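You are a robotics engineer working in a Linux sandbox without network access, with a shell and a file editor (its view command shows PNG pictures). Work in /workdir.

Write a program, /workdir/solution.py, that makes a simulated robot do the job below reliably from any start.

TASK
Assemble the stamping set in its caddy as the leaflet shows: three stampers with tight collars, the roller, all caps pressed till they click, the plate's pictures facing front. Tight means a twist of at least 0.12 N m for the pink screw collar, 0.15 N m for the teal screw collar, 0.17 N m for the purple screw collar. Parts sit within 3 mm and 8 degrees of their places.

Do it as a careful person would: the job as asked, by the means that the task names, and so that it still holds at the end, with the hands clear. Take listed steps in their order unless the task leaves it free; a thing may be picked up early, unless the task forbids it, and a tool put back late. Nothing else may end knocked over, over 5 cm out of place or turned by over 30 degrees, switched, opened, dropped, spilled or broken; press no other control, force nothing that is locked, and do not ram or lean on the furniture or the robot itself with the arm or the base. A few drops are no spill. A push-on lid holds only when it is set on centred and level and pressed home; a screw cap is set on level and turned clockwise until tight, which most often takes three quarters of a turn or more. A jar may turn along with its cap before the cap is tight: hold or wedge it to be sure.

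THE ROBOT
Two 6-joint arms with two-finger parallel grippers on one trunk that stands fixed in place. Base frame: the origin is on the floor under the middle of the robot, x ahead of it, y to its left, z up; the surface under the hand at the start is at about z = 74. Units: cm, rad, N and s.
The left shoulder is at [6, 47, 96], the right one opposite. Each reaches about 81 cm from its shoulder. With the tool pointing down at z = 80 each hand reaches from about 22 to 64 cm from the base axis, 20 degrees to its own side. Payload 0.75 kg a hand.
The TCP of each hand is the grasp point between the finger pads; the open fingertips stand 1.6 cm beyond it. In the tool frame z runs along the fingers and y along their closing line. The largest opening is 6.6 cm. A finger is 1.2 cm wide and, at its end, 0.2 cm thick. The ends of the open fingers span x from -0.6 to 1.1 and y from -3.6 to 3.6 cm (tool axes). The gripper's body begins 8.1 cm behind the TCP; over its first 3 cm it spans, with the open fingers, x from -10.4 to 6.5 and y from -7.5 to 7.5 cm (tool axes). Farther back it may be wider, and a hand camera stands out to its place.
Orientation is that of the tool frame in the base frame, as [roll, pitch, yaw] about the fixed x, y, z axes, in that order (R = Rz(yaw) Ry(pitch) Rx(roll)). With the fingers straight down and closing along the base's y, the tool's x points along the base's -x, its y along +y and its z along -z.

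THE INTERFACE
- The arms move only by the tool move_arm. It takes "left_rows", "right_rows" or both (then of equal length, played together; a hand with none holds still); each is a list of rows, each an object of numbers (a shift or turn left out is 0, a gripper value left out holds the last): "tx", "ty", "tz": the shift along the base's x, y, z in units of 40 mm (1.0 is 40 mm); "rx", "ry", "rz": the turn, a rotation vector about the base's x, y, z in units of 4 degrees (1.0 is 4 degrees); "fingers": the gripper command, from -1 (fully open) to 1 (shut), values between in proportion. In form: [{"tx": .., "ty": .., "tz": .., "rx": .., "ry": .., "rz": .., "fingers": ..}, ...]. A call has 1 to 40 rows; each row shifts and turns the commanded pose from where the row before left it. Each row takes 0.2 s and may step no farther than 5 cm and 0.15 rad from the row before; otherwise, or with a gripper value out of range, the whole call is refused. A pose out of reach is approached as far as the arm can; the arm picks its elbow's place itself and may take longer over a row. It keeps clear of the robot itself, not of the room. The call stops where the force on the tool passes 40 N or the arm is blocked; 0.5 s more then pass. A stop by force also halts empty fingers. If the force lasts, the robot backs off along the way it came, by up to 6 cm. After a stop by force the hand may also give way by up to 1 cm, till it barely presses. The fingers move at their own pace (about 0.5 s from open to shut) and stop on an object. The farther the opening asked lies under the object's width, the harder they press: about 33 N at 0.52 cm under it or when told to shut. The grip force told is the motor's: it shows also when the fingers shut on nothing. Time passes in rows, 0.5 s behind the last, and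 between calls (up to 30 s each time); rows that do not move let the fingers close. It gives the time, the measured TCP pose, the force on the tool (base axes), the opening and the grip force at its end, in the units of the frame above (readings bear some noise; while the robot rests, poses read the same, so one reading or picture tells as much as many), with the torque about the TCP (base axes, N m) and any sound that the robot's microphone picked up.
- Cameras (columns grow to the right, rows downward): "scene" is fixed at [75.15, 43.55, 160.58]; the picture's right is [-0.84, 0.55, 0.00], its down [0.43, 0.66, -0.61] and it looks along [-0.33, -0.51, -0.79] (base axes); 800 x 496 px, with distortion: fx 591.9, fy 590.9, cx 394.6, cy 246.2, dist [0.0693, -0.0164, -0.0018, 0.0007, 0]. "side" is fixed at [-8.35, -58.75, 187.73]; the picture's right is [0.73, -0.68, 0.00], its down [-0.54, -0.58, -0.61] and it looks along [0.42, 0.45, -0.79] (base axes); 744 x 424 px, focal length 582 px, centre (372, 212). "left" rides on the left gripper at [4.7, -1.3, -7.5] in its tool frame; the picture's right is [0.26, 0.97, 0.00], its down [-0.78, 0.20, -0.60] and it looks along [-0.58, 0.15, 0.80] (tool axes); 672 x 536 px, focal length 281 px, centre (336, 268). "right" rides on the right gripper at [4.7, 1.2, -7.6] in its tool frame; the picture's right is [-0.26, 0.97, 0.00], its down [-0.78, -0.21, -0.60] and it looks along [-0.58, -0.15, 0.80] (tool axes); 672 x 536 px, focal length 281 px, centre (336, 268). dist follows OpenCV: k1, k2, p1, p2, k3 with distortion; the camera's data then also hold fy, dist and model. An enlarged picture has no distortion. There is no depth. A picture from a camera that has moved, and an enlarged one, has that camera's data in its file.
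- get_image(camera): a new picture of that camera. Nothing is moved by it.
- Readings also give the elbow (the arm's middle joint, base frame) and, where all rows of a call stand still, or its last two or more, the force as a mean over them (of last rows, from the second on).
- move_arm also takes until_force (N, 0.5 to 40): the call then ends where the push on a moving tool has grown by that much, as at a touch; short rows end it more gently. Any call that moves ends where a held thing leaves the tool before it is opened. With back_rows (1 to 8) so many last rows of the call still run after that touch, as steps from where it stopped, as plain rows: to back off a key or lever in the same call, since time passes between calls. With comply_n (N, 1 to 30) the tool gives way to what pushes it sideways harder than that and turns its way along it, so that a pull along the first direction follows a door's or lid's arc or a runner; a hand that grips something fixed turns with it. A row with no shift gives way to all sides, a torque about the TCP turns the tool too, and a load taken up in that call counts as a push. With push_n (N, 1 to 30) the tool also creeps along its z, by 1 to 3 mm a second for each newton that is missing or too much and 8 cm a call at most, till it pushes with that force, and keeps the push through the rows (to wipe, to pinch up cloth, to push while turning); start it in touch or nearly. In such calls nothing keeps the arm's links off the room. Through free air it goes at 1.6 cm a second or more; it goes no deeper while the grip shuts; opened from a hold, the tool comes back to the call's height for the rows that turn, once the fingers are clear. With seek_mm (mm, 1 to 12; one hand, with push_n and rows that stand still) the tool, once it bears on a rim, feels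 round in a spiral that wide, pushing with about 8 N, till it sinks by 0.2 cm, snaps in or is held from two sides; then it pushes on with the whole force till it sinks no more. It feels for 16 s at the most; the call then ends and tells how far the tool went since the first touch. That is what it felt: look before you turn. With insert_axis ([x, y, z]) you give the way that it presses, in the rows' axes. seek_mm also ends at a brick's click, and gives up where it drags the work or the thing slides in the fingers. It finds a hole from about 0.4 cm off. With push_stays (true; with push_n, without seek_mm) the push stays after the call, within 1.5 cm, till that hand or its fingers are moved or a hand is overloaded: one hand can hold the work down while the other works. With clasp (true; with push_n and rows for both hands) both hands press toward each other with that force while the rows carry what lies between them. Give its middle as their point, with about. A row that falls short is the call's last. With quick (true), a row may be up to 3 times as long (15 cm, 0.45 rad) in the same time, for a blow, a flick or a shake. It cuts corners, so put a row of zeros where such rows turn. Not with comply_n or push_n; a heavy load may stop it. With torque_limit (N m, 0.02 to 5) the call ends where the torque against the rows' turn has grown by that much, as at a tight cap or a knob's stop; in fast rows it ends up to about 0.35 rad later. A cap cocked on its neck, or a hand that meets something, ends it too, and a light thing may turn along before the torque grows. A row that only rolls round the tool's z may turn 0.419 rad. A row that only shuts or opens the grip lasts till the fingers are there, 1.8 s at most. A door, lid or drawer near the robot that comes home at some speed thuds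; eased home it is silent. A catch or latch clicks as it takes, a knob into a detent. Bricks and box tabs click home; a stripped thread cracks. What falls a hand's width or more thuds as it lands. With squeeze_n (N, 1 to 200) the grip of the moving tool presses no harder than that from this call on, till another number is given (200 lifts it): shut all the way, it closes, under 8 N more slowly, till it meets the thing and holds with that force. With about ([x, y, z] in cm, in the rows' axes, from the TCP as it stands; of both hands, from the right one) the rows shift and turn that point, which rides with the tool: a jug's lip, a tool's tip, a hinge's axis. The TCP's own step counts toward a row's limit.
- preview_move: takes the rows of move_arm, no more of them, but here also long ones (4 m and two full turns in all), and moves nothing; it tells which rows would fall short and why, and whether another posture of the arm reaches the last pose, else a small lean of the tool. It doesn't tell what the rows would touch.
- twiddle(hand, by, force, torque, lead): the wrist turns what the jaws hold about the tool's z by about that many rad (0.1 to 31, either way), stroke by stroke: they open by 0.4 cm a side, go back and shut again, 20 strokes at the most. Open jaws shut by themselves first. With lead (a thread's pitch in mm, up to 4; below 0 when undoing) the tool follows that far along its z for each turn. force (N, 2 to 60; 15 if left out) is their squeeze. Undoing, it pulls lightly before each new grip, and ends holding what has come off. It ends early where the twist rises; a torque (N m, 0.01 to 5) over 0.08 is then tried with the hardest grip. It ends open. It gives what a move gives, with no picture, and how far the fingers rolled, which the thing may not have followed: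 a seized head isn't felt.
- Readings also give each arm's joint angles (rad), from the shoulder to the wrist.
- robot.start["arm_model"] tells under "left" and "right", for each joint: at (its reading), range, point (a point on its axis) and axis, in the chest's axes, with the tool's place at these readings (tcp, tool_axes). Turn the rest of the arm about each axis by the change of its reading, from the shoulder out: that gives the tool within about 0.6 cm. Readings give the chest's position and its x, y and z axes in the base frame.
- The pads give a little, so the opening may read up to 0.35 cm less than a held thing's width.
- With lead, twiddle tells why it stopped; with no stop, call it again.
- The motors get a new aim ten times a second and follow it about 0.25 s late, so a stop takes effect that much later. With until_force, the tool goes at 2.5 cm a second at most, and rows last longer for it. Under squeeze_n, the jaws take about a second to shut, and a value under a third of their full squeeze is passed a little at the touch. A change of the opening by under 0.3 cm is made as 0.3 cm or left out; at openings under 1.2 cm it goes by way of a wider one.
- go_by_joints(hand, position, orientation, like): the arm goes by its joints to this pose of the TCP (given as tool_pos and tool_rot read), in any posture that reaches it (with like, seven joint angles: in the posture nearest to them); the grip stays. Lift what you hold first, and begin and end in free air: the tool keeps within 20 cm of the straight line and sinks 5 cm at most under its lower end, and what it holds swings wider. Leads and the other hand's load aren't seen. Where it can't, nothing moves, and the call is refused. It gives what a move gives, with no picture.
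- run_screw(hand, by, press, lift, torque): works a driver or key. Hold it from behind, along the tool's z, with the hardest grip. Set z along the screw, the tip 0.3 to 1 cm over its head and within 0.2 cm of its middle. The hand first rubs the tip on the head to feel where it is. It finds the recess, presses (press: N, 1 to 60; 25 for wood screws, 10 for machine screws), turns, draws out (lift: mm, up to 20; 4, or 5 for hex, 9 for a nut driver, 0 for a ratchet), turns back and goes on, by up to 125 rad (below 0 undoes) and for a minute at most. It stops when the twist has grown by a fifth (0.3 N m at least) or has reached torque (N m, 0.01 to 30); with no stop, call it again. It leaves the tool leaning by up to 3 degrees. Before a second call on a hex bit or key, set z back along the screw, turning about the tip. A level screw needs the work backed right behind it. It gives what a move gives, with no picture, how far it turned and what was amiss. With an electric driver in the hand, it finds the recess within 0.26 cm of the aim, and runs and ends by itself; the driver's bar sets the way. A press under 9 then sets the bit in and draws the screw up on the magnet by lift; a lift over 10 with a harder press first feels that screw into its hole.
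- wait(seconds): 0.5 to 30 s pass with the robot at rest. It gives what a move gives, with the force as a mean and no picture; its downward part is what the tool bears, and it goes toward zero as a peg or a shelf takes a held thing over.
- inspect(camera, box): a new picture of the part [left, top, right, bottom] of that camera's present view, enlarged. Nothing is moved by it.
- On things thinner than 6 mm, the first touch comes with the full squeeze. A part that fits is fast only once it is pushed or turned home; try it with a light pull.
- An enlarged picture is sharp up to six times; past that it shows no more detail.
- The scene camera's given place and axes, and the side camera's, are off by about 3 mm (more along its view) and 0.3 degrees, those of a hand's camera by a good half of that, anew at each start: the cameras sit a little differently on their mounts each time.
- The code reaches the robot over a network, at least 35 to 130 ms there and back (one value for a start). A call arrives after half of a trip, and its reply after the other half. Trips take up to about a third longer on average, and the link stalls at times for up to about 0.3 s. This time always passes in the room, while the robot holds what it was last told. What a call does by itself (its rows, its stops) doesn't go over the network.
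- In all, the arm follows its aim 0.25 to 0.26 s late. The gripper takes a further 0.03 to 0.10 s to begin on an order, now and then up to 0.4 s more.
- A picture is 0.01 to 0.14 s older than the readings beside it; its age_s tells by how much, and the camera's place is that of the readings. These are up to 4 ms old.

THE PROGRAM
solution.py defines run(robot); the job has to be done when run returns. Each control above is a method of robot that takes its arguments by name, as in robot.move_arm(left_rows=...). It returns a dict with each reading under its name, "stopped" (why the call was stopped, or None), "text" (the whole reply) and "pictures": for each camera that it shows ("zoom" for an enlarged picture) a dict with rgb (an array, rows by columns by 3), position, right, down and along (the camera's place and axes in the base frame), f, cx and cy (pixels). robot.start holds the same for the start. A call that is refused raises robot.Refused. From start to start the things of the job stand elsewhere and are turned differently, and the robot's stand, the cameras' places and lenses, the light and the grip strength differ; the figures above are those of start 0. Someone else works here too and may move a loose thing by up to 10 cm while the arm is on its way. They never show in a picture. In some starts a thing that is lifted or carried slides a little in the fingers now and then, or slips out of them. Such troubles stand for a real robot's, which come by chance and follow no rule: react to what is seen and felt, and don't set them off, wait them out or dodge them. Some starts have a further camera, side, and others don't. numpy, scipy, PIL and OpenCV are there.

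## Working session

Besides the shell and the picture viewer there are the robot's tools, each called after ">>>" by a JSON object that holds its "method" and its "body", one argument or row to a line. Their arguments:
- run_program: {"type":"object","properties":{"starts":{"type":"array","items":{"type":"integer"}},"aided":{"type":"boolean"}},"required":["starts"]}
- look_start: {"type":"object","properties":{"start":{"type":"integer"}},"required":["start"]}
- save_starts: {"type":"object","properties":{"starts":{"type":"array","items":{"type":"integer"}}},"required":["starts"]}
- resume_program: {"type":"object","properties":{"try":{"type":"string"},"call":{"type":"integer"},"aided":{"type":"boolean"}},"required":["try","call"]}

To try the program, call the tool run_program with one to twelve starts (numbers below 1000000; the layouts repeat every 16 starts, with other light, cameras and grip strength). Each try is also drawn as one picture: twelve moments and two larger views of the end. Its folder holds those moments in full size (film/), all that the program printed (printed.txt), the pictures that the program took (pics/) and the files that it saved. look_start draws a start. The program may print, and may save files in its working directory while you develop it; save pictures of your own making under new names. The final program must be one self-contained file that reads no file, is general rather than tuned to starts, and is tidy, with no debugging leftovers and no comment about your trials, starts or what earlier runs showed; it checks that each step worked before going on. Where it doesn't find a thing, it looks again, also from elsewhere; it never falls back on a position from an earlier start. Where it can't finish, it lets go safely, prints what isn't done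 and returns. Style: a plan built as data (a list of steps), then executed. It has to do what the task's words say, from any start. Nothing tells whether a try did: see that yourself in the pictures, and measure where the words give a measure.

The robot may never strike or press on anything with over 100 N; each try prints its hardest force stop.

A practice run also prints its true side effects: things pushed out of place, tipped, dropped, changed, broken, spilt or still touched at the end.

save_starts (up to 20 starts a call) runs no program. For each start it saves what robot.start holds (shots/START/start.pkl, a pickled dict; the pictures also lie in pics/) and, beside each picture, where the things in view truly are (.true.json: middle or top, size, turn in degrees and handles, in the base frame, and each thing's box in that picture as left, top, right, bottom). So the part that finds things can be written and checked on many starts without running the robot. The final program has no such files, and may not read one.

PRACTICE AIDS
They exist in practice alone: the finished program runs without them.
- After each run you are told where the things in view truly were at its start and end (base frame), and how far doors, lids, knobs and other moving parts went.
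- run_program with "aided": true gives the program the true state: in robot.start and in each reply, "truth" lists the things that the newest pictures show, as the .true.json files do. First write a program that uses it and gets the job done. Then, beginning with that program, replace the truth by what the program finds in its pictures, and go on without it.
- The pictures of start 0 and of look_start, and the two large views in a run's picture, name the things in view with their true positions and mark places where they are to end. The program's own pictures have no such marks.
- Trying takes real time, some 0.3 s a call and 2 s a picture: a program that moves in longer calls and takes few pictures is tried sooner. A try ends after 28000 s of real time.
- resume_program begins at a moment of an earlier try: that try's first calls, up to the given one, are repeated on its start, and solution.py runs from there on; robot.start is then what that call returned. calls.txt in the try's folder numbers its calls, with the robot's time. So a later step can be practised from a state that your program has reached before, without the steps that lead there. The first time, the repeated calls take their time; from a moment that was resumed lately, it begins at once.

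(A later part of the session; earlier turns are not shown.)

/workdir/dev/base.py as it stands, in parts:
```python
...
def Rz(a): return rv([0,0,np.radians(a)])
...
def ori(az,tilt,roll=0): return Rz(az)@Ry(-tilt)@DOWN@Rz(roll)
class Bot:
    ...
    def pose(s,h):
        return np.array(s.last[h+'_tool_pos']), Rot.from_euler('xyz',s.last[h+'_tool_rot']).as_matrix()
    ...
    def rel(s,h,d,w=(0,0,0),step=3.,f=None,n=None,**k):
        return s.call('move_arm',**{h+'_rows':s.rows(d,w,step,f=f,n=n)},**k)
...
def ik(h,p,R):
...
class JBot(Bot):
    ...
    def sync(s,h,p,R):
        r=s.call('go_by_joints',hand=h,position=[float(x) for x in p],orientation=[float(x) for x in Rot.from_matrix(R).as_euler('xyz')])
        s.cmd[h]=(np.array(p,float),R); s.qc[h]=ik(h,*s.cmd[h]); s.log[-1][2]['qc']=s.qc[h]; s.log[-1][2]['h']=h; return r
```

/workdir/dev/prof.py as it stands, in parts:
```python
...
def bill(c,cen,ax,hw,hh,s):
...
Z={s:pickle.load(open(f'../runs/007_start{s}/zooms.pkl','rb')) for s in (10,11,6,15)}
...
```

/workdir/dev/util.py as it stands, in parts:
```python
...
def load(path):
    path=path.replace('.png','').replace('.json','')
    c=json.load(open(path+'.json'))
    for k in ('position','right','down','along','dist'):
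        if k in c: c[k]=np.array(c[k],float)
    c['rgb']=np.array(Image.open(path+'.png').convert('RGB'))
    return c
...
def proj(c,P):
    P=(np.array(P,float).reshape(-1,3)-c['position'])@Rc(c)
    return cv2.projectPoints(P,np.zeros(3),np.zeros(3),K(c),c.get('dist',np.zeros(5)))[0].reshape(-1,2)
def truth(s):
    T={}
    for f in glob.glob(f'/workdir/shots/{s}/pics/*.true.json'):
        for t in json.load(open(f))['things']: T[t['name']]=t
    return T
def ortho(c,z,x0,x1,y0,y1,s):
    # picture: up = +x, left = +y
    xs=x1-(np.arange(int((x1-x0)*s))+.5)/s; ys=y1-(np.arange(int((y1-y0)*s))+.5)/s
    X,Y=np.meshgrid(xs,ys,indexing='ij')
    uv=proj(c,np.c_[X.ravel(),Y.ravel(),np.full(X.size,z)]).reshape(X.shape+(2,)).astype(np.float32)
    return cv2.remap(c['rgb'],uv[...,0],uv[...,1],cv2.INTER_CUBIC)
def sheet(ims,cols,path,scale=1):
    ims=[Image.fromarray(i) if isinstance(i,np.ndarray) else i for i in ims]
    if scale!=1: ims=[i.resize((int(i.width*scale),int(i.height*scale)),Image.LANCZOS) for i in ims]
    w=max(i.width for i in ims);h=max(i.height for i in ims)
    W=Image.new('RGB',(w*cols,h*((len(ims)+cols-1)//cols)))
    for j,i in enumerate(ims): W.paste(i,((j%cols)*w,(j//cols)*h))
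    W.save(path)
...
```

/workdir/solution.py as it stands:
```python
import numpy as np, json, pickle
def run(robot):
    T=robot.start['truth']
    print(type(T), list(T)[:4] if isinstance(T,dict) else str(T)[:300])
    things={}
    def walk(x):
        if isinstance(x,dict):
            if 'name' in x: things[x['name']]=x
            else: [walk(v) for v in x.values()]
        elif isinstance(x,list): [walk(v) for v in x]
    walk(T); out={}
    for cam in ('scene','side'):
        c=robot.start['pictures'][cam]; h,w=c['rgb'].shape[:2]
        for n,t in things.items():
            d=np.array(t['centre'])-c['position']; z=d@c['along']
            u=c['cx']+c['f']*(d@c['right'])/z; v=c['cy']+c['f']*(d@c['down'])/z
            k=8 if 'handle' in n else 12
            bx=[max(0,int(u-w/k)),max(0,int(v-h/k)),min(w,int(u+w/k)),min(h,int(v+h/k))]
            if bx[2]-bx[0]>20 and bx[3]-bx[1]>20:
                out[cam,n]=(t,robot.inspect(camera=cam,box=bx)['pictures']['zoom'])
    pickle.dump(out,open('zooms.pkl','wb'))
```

View /workdir/tmp/a.png

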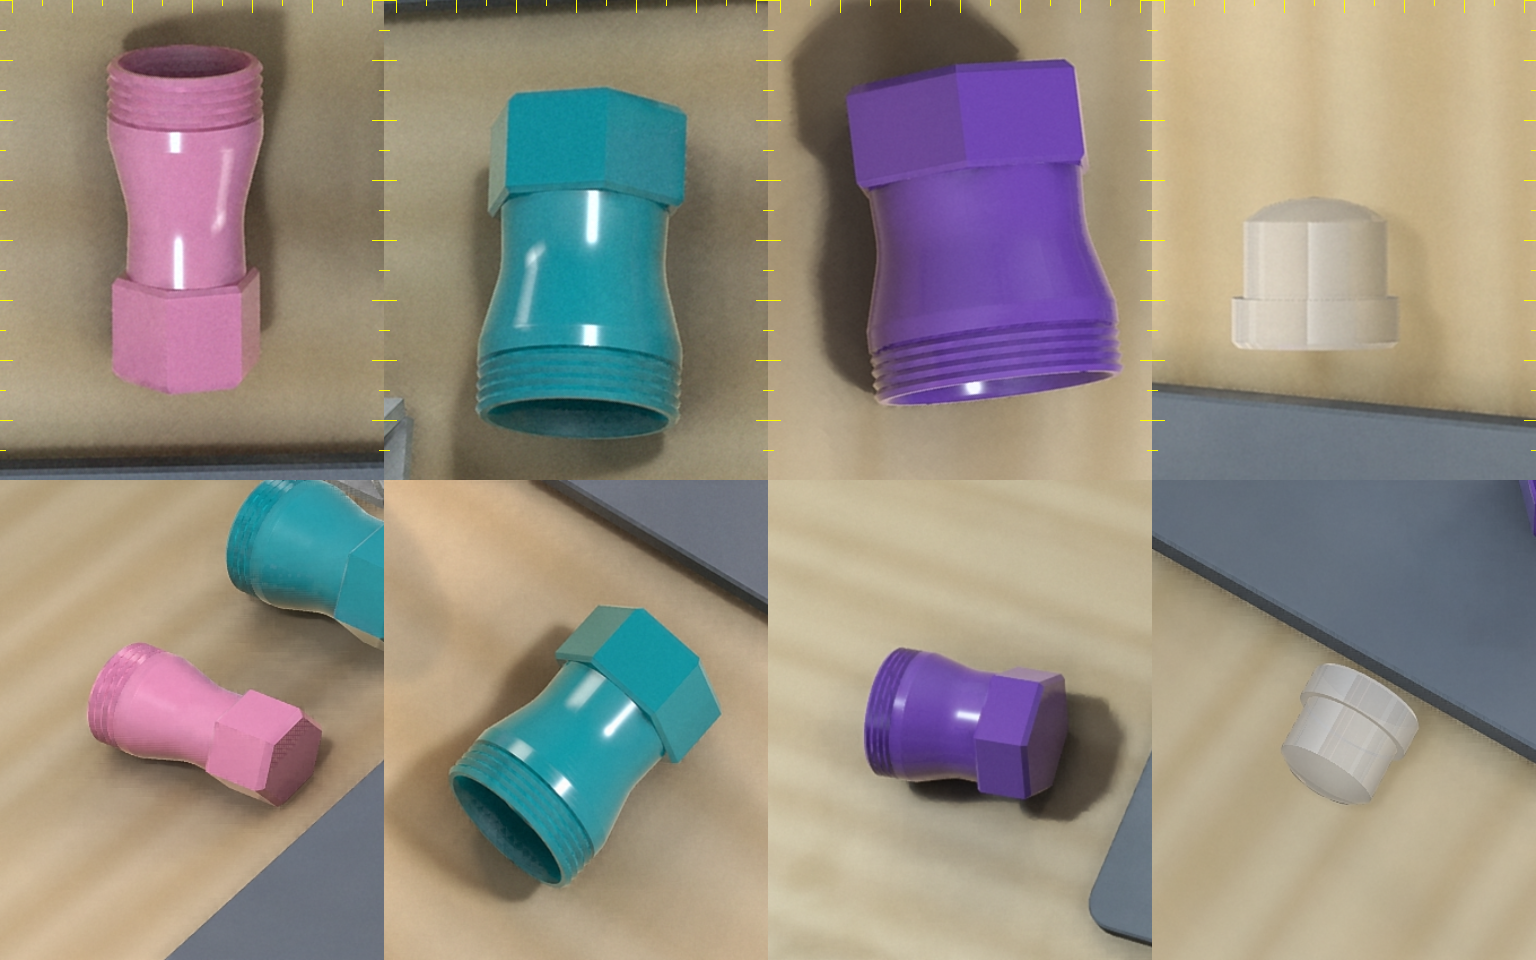

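```bash
cd /workdir/dev; python3 -c "
from prof import *
ims=[]
for n in ('pink screw collar','teal screw collar','purple screw collar','yellow end cap','pink dust cap','teal dust cap','purple dust cap','refill roll'):
    t,c=Z[15]['scene' if 'dust' not in n else 'side',n]; ims.append(bill(c,np.array(t['centre']),np.array([0,0,1.]),3.2,4.5 if 'roll' in n else 4.5,60)[60:-60] if 'roll' not in n else bill(c,np.array(t['centre']),np.array([0,0,1.]),3.2,3.5,60))
sheet(ims,4,'../tmp/a.png')
t,c=Z[6]['scene','roller handle']; y=np.radians(t['yaw']-90); ti=np.radians(t['tilt']); ax=np.array([np.cos(y)*np.sin(ti),np.sin(y)*np.sin(ti),np.cos(ti)])
a=np.rot90(bill(c,np.array(t['centre']),ax,2.5,7,55))
t,c=Z[11]['scene','roller handle']; b=np.rot90(bill(c,np.array(t['centre']),np.array([0,0,1.]),2.5,7,55))
sheet([a,b]+[Z[s][k,'winter picture plate'][1]['rgb'][60:440] for s,k in ((10,'side'),(11,'scene'))],2,'../tmp/b.png')
"
```

```text
(no output)
```

View /workdir/tmp/a.png

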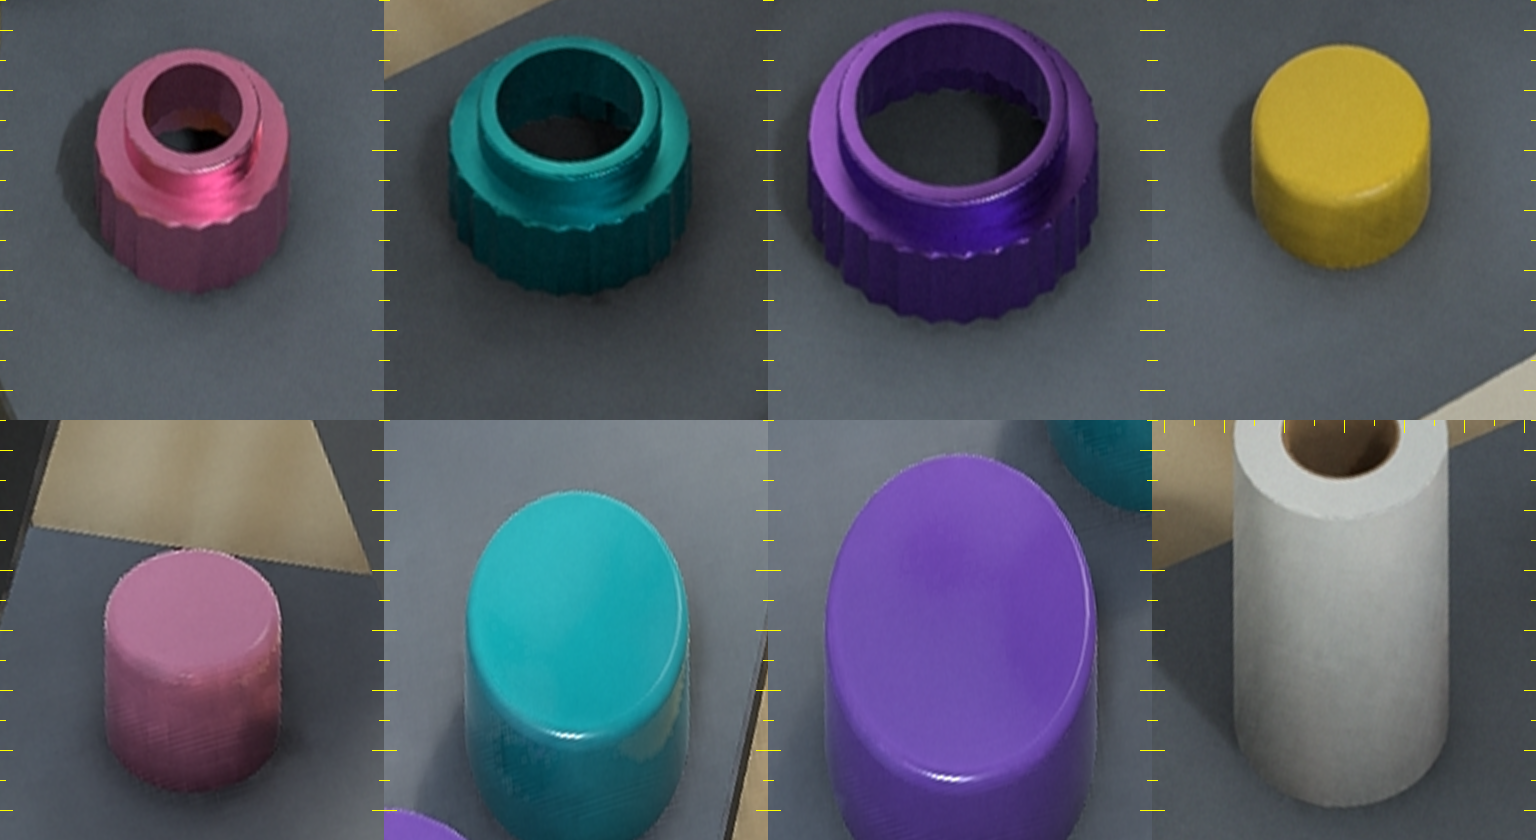

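View /workdir/tmp/b.png

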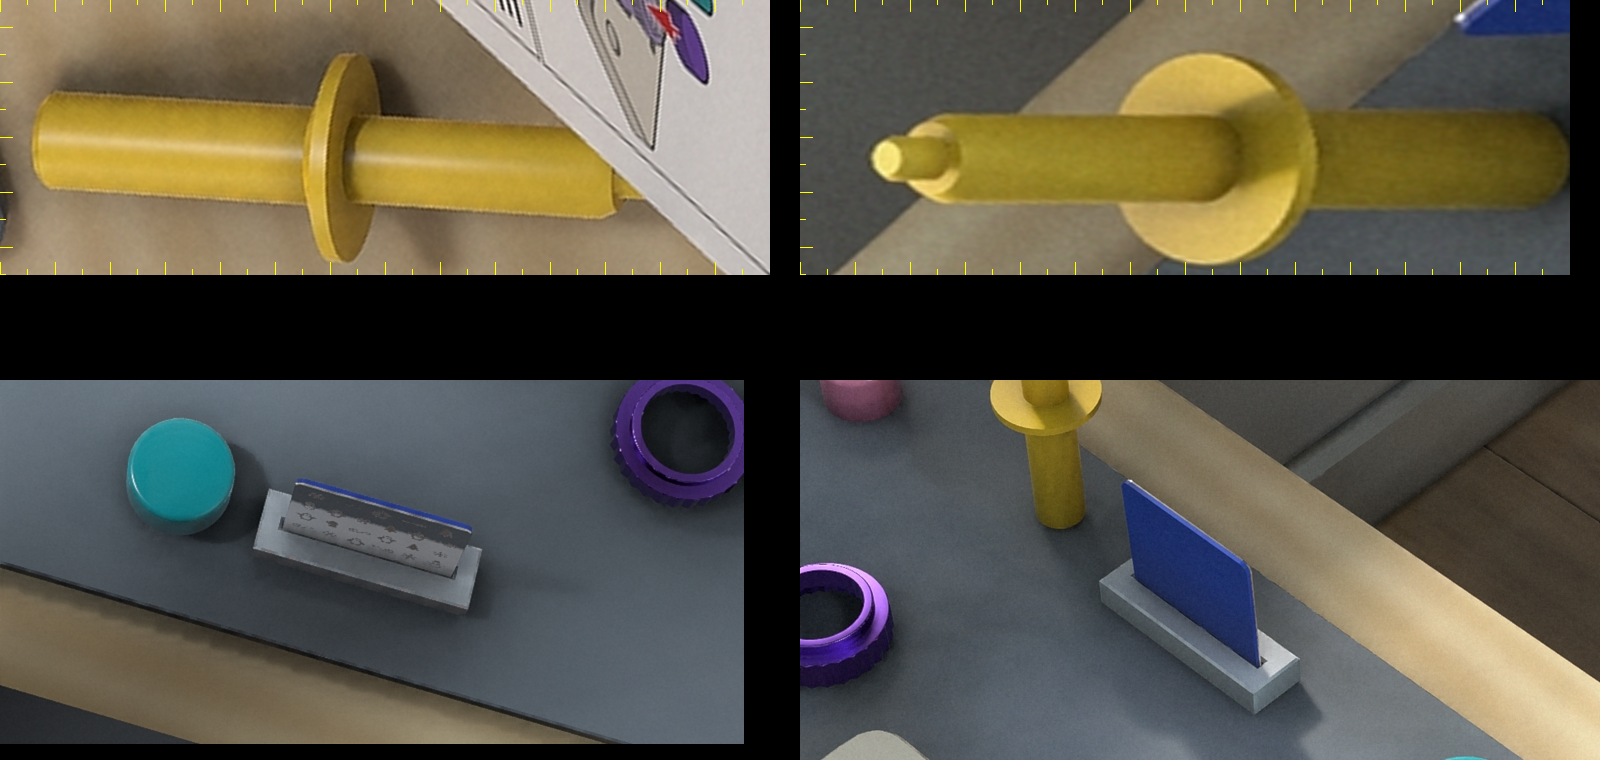

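```bash
cd /workdir; cat dev/base.py > solution.py; cat >> solution.py <<'EOF'
def run(robot):
    b=JBot(robot); out={}
    c=robot.start['pictures']['scene']
    b.sync('left',(20,40,105),ori(-20,0))
    h='right'; p=np.array([40,-15,92.])
    v=c['position']-p; v/=np.linalg.norm(v); z=np.array([0,0,-1.]); z-=v*(z@v); z/=np.linalg.norm(z)
    def shot(tag,k=9):
        p,R=b.pose(h); d=p-R[:,2]*7-c['position']; zz=d@c['along']
        u=c['cx']+c['f']*(d@c['right'])/zz; w=c['cy']+c['f']*(d@c['down'])/zz
        out[tag]=(p,R,b.last[h+'_width'],robot.inspect(camera='scene',box=[max(0,int(u-130)),max(0,int(w-85)),int(u+130),int(w+85)])['pictures']['zoom'])
    for tag,R in (('y',np.c_[np.cross(v,z),v,z]),('x',np.c_[-v,np.cross(z,-v),z])):
        if ik(h,p,R) is None or abs(ik(h,p,R)[5])>2.9: R=R@Rz(180)
        b.sync(h,p,R); shot(tag)
    b.rel(h,(0,0,0),f=1); shot('xs')
    for h,p,R in (('right',(50,-25,92),ori(0,30)),('left',(45,20,90),ori(-30,20))):
        b.sync(h,p,R)
        for f in (-1,-.3,.4,1):
            b.rel(h,(0,0,0),f=f); out[h,f]=(*b.pose(h),b.last[h+'_width'],robot.get_image(camera=h)['pictures'][h])
    pickle.dump(out,open('grip.pkl','wb'))
EOF
```

```text
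(no output)
```

>>> {"method": "run_program", "body": {
  "starts": [1]
}}

```text
start 1: the program ran to its end; ended at 20 s after 25 calls; force stops 0; side effects: none; picture: runs/008_start1/film.png
truly, at the start (base frame, cm): pink stamper barrel middle [57.1, 6.2, 77.4], turned 66.0 degrees; small jelly head middle [42.3, 31.3, 74.9], turned -90.0 degrees; teal stamper barrel middle [57.4, 29.4, 77.4], turned -80.0 degrees; medium jelly head middle [34.9, 28.2, 76.0], turned 126.0 degrees; purple stamper barrel middle [32.3, 16.6, 77.4], turned -25.0 degrees; large jelly head middle [45.7, 22.1, 76.0], turned -113.0 degrees; roller handle middle [60.4, -21.8, 79.8], turned 87.0 degrees; refill roll middle [46.9, -31.3, 77.2], turned -90.0 degrees; winter picture plate middle [32.4, -11.5, 77.8], turned -90.0 degrees; pink screw collar middle [54.0, -21.0, 75.6], turned -90.0 degrees; pink dust cap middle [32.3, -29.5, 75.8], turned -90.0 degrees; teal screw collar middle [39.5, -29.5, 75.6], turned -90.0 degrees; teal dust cap middle [31.1, -0.9, 75.8], turned -142.0 degrees; purple screw collar middle [39.5, -21.2, 75.6], turned -90.0 degrees; purple dust cap middle [31.9, 8.2, 75.8], turned 38.0 degrees; yellow end cap middle [46.7, -21.2, 75.4], turned -90.0 degrees
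truly, at the end (base frame, cm): pink stamper barrel middle [57.1, 6.2, 77.4], turned 66.0 degrees; small jelly head middle [42.3, 31.3, 74.9], turned -90.0 degrees; teal stamper barrel middle [57.4, 29.4, 77.4], turned -80.0 degrees; medium jelly head middle [34.9, 28.2, 76.0], turned 126.0 degrees; purple stamper barrel middle [32.3, 16.6, 77.4], turned -25.0 degrees; large jelly head middle [45.7, 22.1, 76.0], turned -113.0 degrees; roller handle middle [60.4, -21.8, 79.8], turned 87.0 degrees; refill roll middle [46.9, -31.3, 77.2], turned -90.0 degrees; winter picture plate middle [32.4, -11.5, 77.8], turned -90.0 degrees; pink screw collar middle [54.0, -21.0, 75.6], turned -90.0 degrees; pink dust cap middle [32.3, -29.5, 75.8], turned -90.0 degrees; teal screw collar middle [39.5, -29.5, 75.6], turned -90.0 degrees; teal dust cap middle [31.1, -0.9, 75.8], turned -142.0 degrees; purple screw collar middle [39.5, -21.2, 75.6], turned -90.0 degrees; purple dust cap middle [31.9, 8.2, 75.8], turned 38.0 degrees; yellow end cap middle [46.7, -21.2, 75.4], turned -90.0 degrees
```

```bash
cd /workdir/dev; cat > an3.py <<'EOF'
from util import *; from base import *
G=pickle.load(open(sorted(glob.glob('../runs/*/grip.pkl'))[-1],'rb')); ims=[]
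for tag,k in (('y',0),('x',1),('xs',1)):
    p,R,w,c=G[tag]; s=22
    a=(np.arange(24*s)+.5)/s-12; b=(np.arange(28*s)+.5)/s-24
    P=p+a[None,:,None]*R[:,k]+b[:,None,None]*R[:,2]
    uv=proj(c,P.reshape(-1,3)).reshape(P.shape[:2]+(2,)).astype(np.float32)
    im=cv2.remap(c['rgb'],uv[...,0],uv[...,1],cv2.INTER_CUBIC); im=(255*(im/255.)**.55).astype(np.uint8)
    for t in range(-24,13,2):
        x=(t+12)*s;y=(t+24)*s
        cv2.putText(im,str(t),(x-6,im.shape[0]-14),0,.35,(255,0,0)); cv2.putText(im,str(t),(12,y+3),0,.35,(255,0,0))
        for t2 in range(-24,5,2): cv2.circle(im,(x,(t2+24)*s),1,(255,255,0),-1)
    ims.append(im)
sheet(ims,3,'../tmp/a.png')
sheet([(255*(G[h,f][3]['rgb']/255.)**.7).astype(np.uint8) for h in ('right','left') for f in (-1,1)],2,'../tmp/b.png')
print([(k,v[2]) for k,v in G.items()])
EOF
python3 an3.py
```

```text
[('y', 6.61), ('x', 6.61), ('xs', 0.0), (('right', -1), 6.58), (('right', -0.3), 4.28), (('right', 0.4), 1.99), (('right', 1), 0.0), (('left', -1), 6.61), (('left', -0.3), 4.31), (('left', 0.4), 1.99), (('left', 1), 0.0)]
```

View /workdir/tmp/a.png

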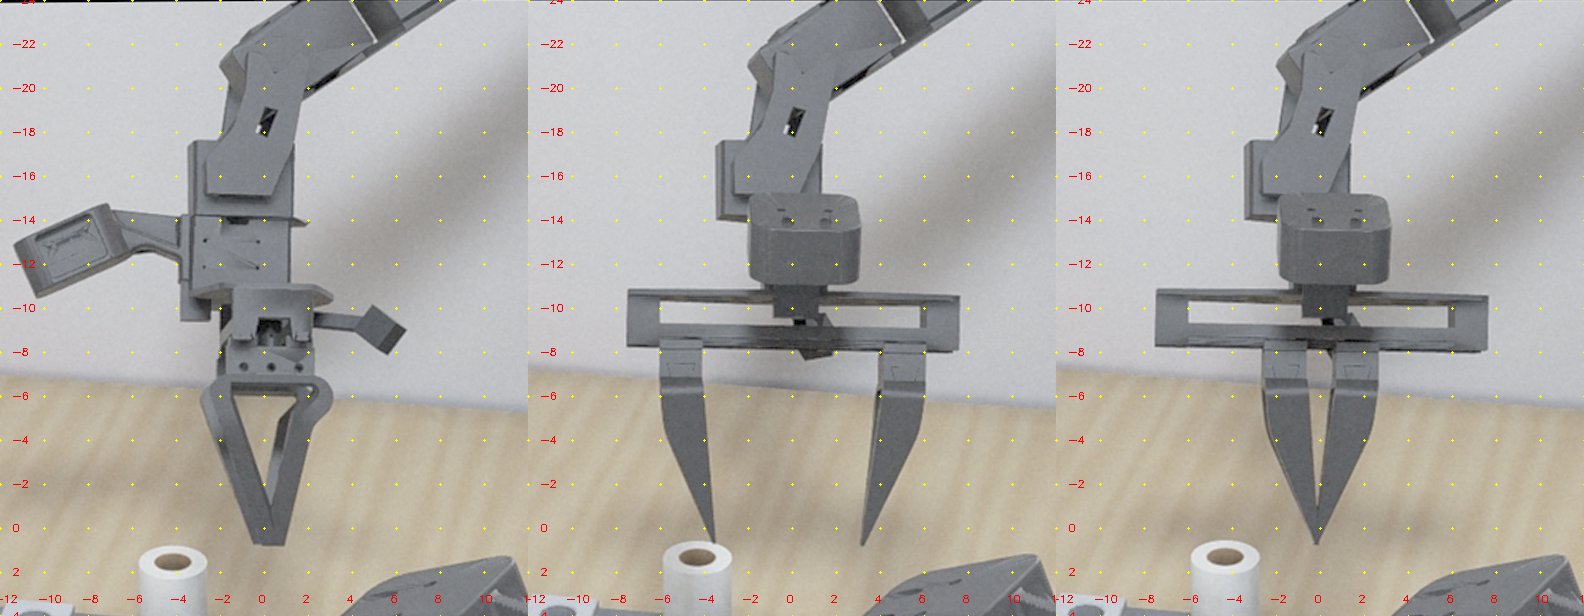

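View /workdir/tmp/b.png

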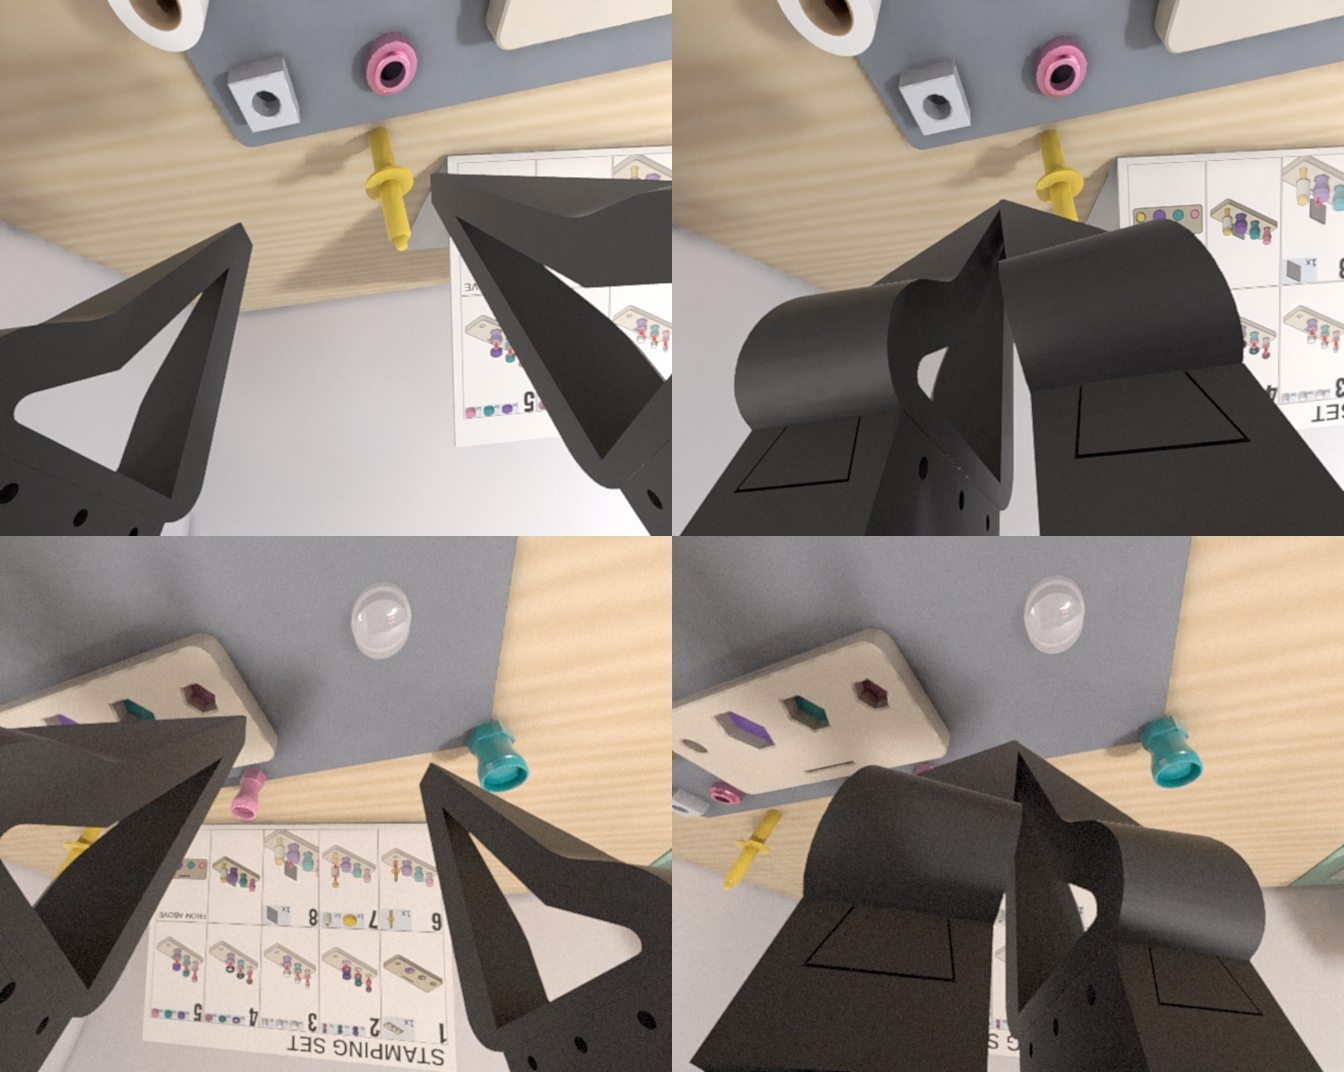

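```bash
cd /workdir/dev; cat > an4.py <<'EOF'
from util import *; from base import *
G=pickle.load(open(sorted(glob.glob('../runs/*/grip.pkl'))[-1],'rb')); ims=[]
for h in ('right','left'):
  for f in (-1,-.3,.4):
    p,R,w,c=G[h,f]; c=dict(c); c['position']=R.T@(c['position']-p)
    for k in ('right','down','along'): c[k]=R.T@c[k]
    if f==-1: print(h,c['position'],c['right'],c['down'],c['along'])
    for sg in (-1,1):
        s=45
        a=(np.arange(int(5.8*s))+.5)/s-2.6; b=(np.arange(10*s)+.5)/s-7.5
        X,Zz=np.meshgrid(a,b); P=np.stack([X,sg*(w/2+np.maximum(0,1.2-Zz)*.075),Zz],-1)
        uv=proj(c,P.reshape(-1,3)).reshape(P.shape[:2]+(2,)).astype(np.float32)
        im=cv2.remap(c['rgb'],uv[...,0],uv[...,1],cv2.INTER_CUBIC); im=(255*(im/255.)**.55).astype(np.uint8)
        for t in range(-2,4):
            for t2 in range(-7,3): cv2.circle(im,(int((t+2.6)*s),int((t2+7.5)*s)),2 if t==t2==0 else 1,(255,0,0) if t==0 or t2==0 else (255,255,0),-1)
        ims.append(im)
sheet(ims,6,'../tmp/a.png')
EOF
python3 an4.py
```

```text
right [ 4.67  1.21 -7.57] [-0.25  0.97 -0.  ] [-0.78 -0.2  -0.6 ] [-0.58 -0.15  0.8 ]
left [ 4.8  -1.36 -7.52] [ 0.26  0.97 -0.  ] [-0.78  0.21 -0.6 ] [-0.58  0.15  0.8 ]
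```

View /workdir/tmp/a.png

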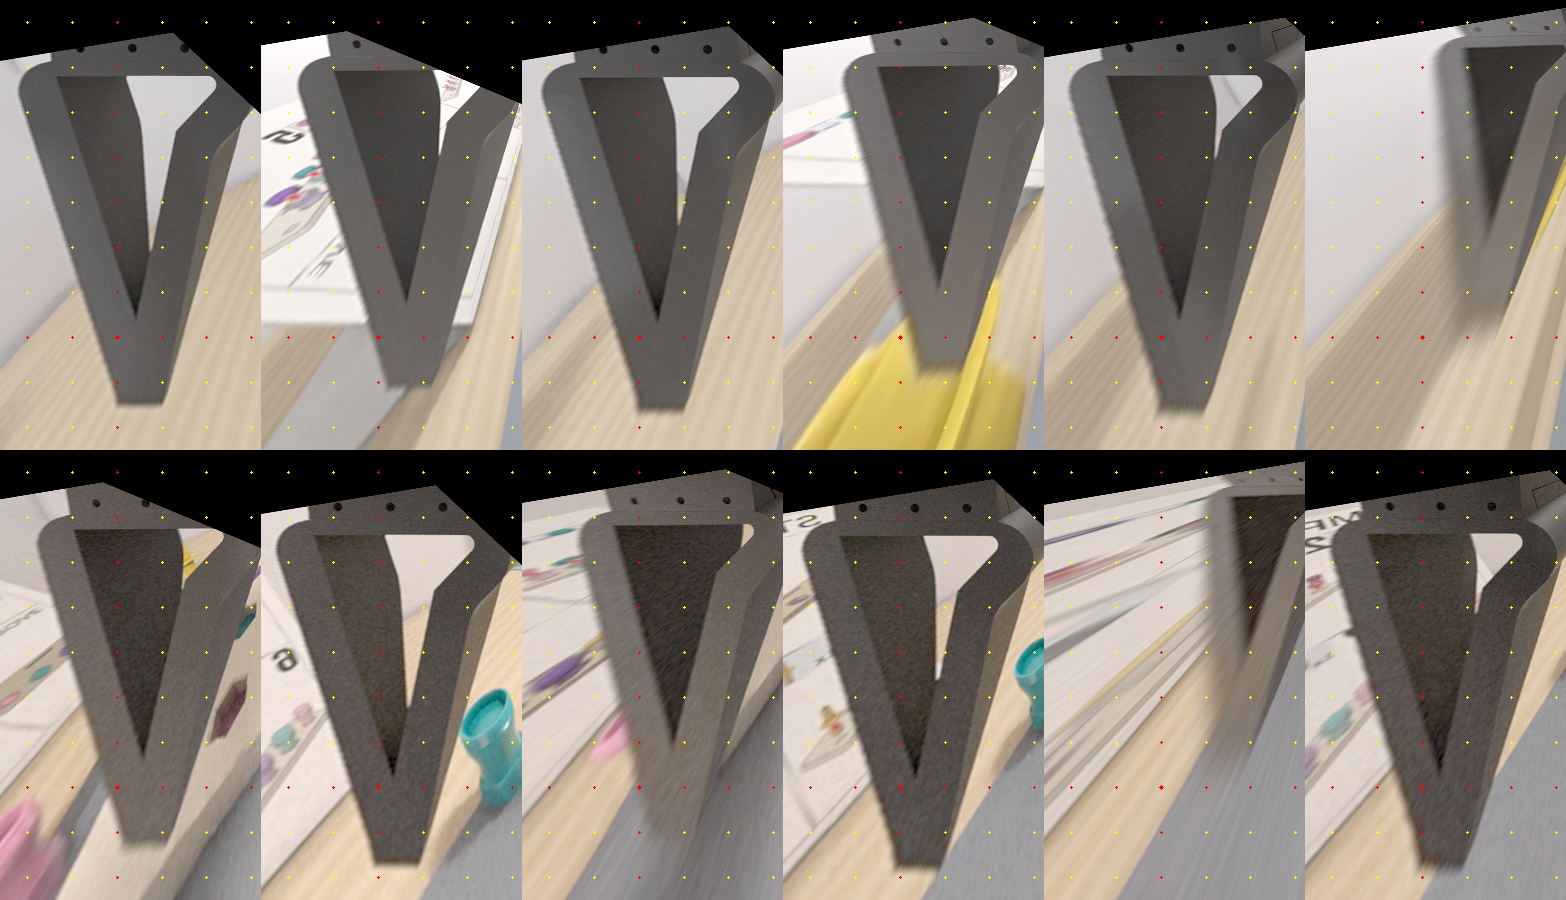

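```bash
cd /workdir/dev; cat > an5.py <<'EOF'
from util import *
import collections
S=collections.defaultdict(list)
for s in range(16):
    T=truth(s)
    for cam in ('scene','side'):
        c=load(f'../shots/{s}/pics/000_{cam}'); h,w=c['rgb'].shape[:2]
        vis={t['name'] for t in json.load(open(f'../shots/{s}/pics/000_{cam}.true.json'))['things'] if 'box' in t}
        o=np.array(T['winter picture plate']['centre'])-[37.4,-11.5,77.8]
        P={n:np.array(t['centre']) for n,t in T.items() if n in vis}
        P['board']=o+[44,-8,74.8]; P['board2']=o+[62,-8,74.8]; P['caddy']=o+[55.5,6,77.2]; P['wood']=o+[67,-12,74];P['wood2']=o+[45,-38,74]
        for n,p in P.items():
            if 'collar' in n: p=p+[0,0,-.2]+(c['position']-p)*[1,1,0]/np.linalg.norm((c['position']-p)[:2])*(T[n]['size'][0]/2)
            u,v=proj(c,p)[0].astype(int)
            if 2<u<w-3 and 2<v<h-3: S[n].append(np.median(c['rgb'][v-1:v+2,u-1:u+2].reshape(-1,3),0))
for n,v in S.items():
    v=np.array(v,np.float32); hsv=cv2.cvtColor(v[None]/255,cv2.COLOR_RGB2HSV)[0]
    print('%-24s'%n,len(v),'rgb',np.median(v,0),'H',np.percentile(hsv[:,0],[10,50,90]).round(),'S',np.percentile(hsv[:,1],[10,50,90]).round(2),'V',np.percentile(hsv[:,2],[10,50,90]).round(2))
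ims=[]
for s in range(16):
    T=truth(s);o=np.array(T['winter picture plate']['centre'])-[37.4,-11.5,77.8]
    a=(30+o[0],92+o[0],-45+o[1],35+o[1],5); ims.append(ortho(load(f'../shots/{s}/pics/000_scene'),74.3,*a))
sheet(ims,4,'../tmp/a.png')
EOF
python3 an5.py
```

```text
pink stamper barrel      30 rgb [174.5  95.5 117. ] H [330. 339. 353.] S [0.33 0.39 0.44] V [0.53 0.68 0.87]
small jelly head         16 rgb [143.  143.5 148. ] H [ 14. 215. 247.] S [0.01 0.05 0.12] V [0.46 0.58 0.76]
teal stamper barrel      31 rgb [ 44. 126. 133.] H [178. 184. 188.] S [0.53 0.64 0.76] V [0.33 0.52 0.72]
medium jelly head        21 rgb [166. 164. 165.] H [ 20. 215. 270.] S [0.02 0.05 0.1 ] V [0.56 0.67 0.8 ]
purple stamper barrel    31 rgb [100.  66. 144.] H [259. 265. 269.] S [0.37 0.53 0.59] V [0.39 0.56 0.75]
large jelly head         27 rgb [159. 156. 160.] H [ 11. 217. 279.] S [0.02 0.05 0.1 ] V [0.56 0.63 0.79]
roller handle            30 rgb [149.5 120.5  28. ] H [41. 45. 48.] S [0.72 0.79 0.85] V [0.48 0.59 0.74]
refill roll              32 rgb [163.  159.  153.5] H [ 17.  41. 189.] S [0.02 0.07 0.1 ] V [0.21 0.64 0.8 ]
winter picture plate     29 rgb [45. 51. 86.] H [181. 228. 270.] S [0.03 0.51 0.69] V [0.27 0.34 0.48]
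pink screw collar        31 rgb [77. 50. 64.] H [228. 330. 342.] S [0.1  0.45 0.55] V [0.22 0.3  0.47]
pink dust cap            31 rgb [164.  96. 124.] H [329. 337. 346.] S [0.29 0.39 0.44] V [0.33 0.64 0.95]
teal screw collar        31 rgb [ 8. 45. 47.] H [180. 187. 204.] S [0.12 0.8  1.  ] V [0.12 0.18 0.37]
teal dust cap            31 rgb [ 38. 135. 142.] H [178. 184. 186.] S [0.33 0.75 0.84] V [0.47 0.57 0.76]
purple screw collar      32 rgb [42.5 32.5 57. ] H [226. 261. 272.] S [0.06 0.58 0.8 ] V [0.13 0.22 0.37]
purple dust cap          32 rgb [123.5  81.5 172.5] H [262. 267. 273.] S [0.39 0.54 0.59] V [0.6  0.68 0.87]
yellow end cap           31 rgb [174. 145.  49.] H [43. 45. 49.] S [0.59 0.7  0.8 ] V [0.44 0.68 0.95]
board                    32 rgb [ 91.5  98.5 106. ] H [ 46. 213. 251.] S [0.03 0.08 0.17] V [0.29 0.42 0.52]
board2                   32 rgb [ 96.  100.  107.5] H [125. 211. 225.] S [0.03 0.14 0.2 ] V [0.28 0.43 0.5 ]
caddy                    32 rgb [186.5 180.5 166. ] H [29. 41. 56.] S [0.07 0.11 0.2 ] V [0.6  0.73 0.9 ]
wood                     32 rgb [168.  150.5 119.5] H [34. 38. 43.] S [0.21 0.27 0.36] V [0.55 0.66 0.77]
wood2                    32 rgb [144.  126.5  97. ] H [33. 37. 44.] S [0.21 0.32 0.37] V [0.44 0.56 0.75]
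```

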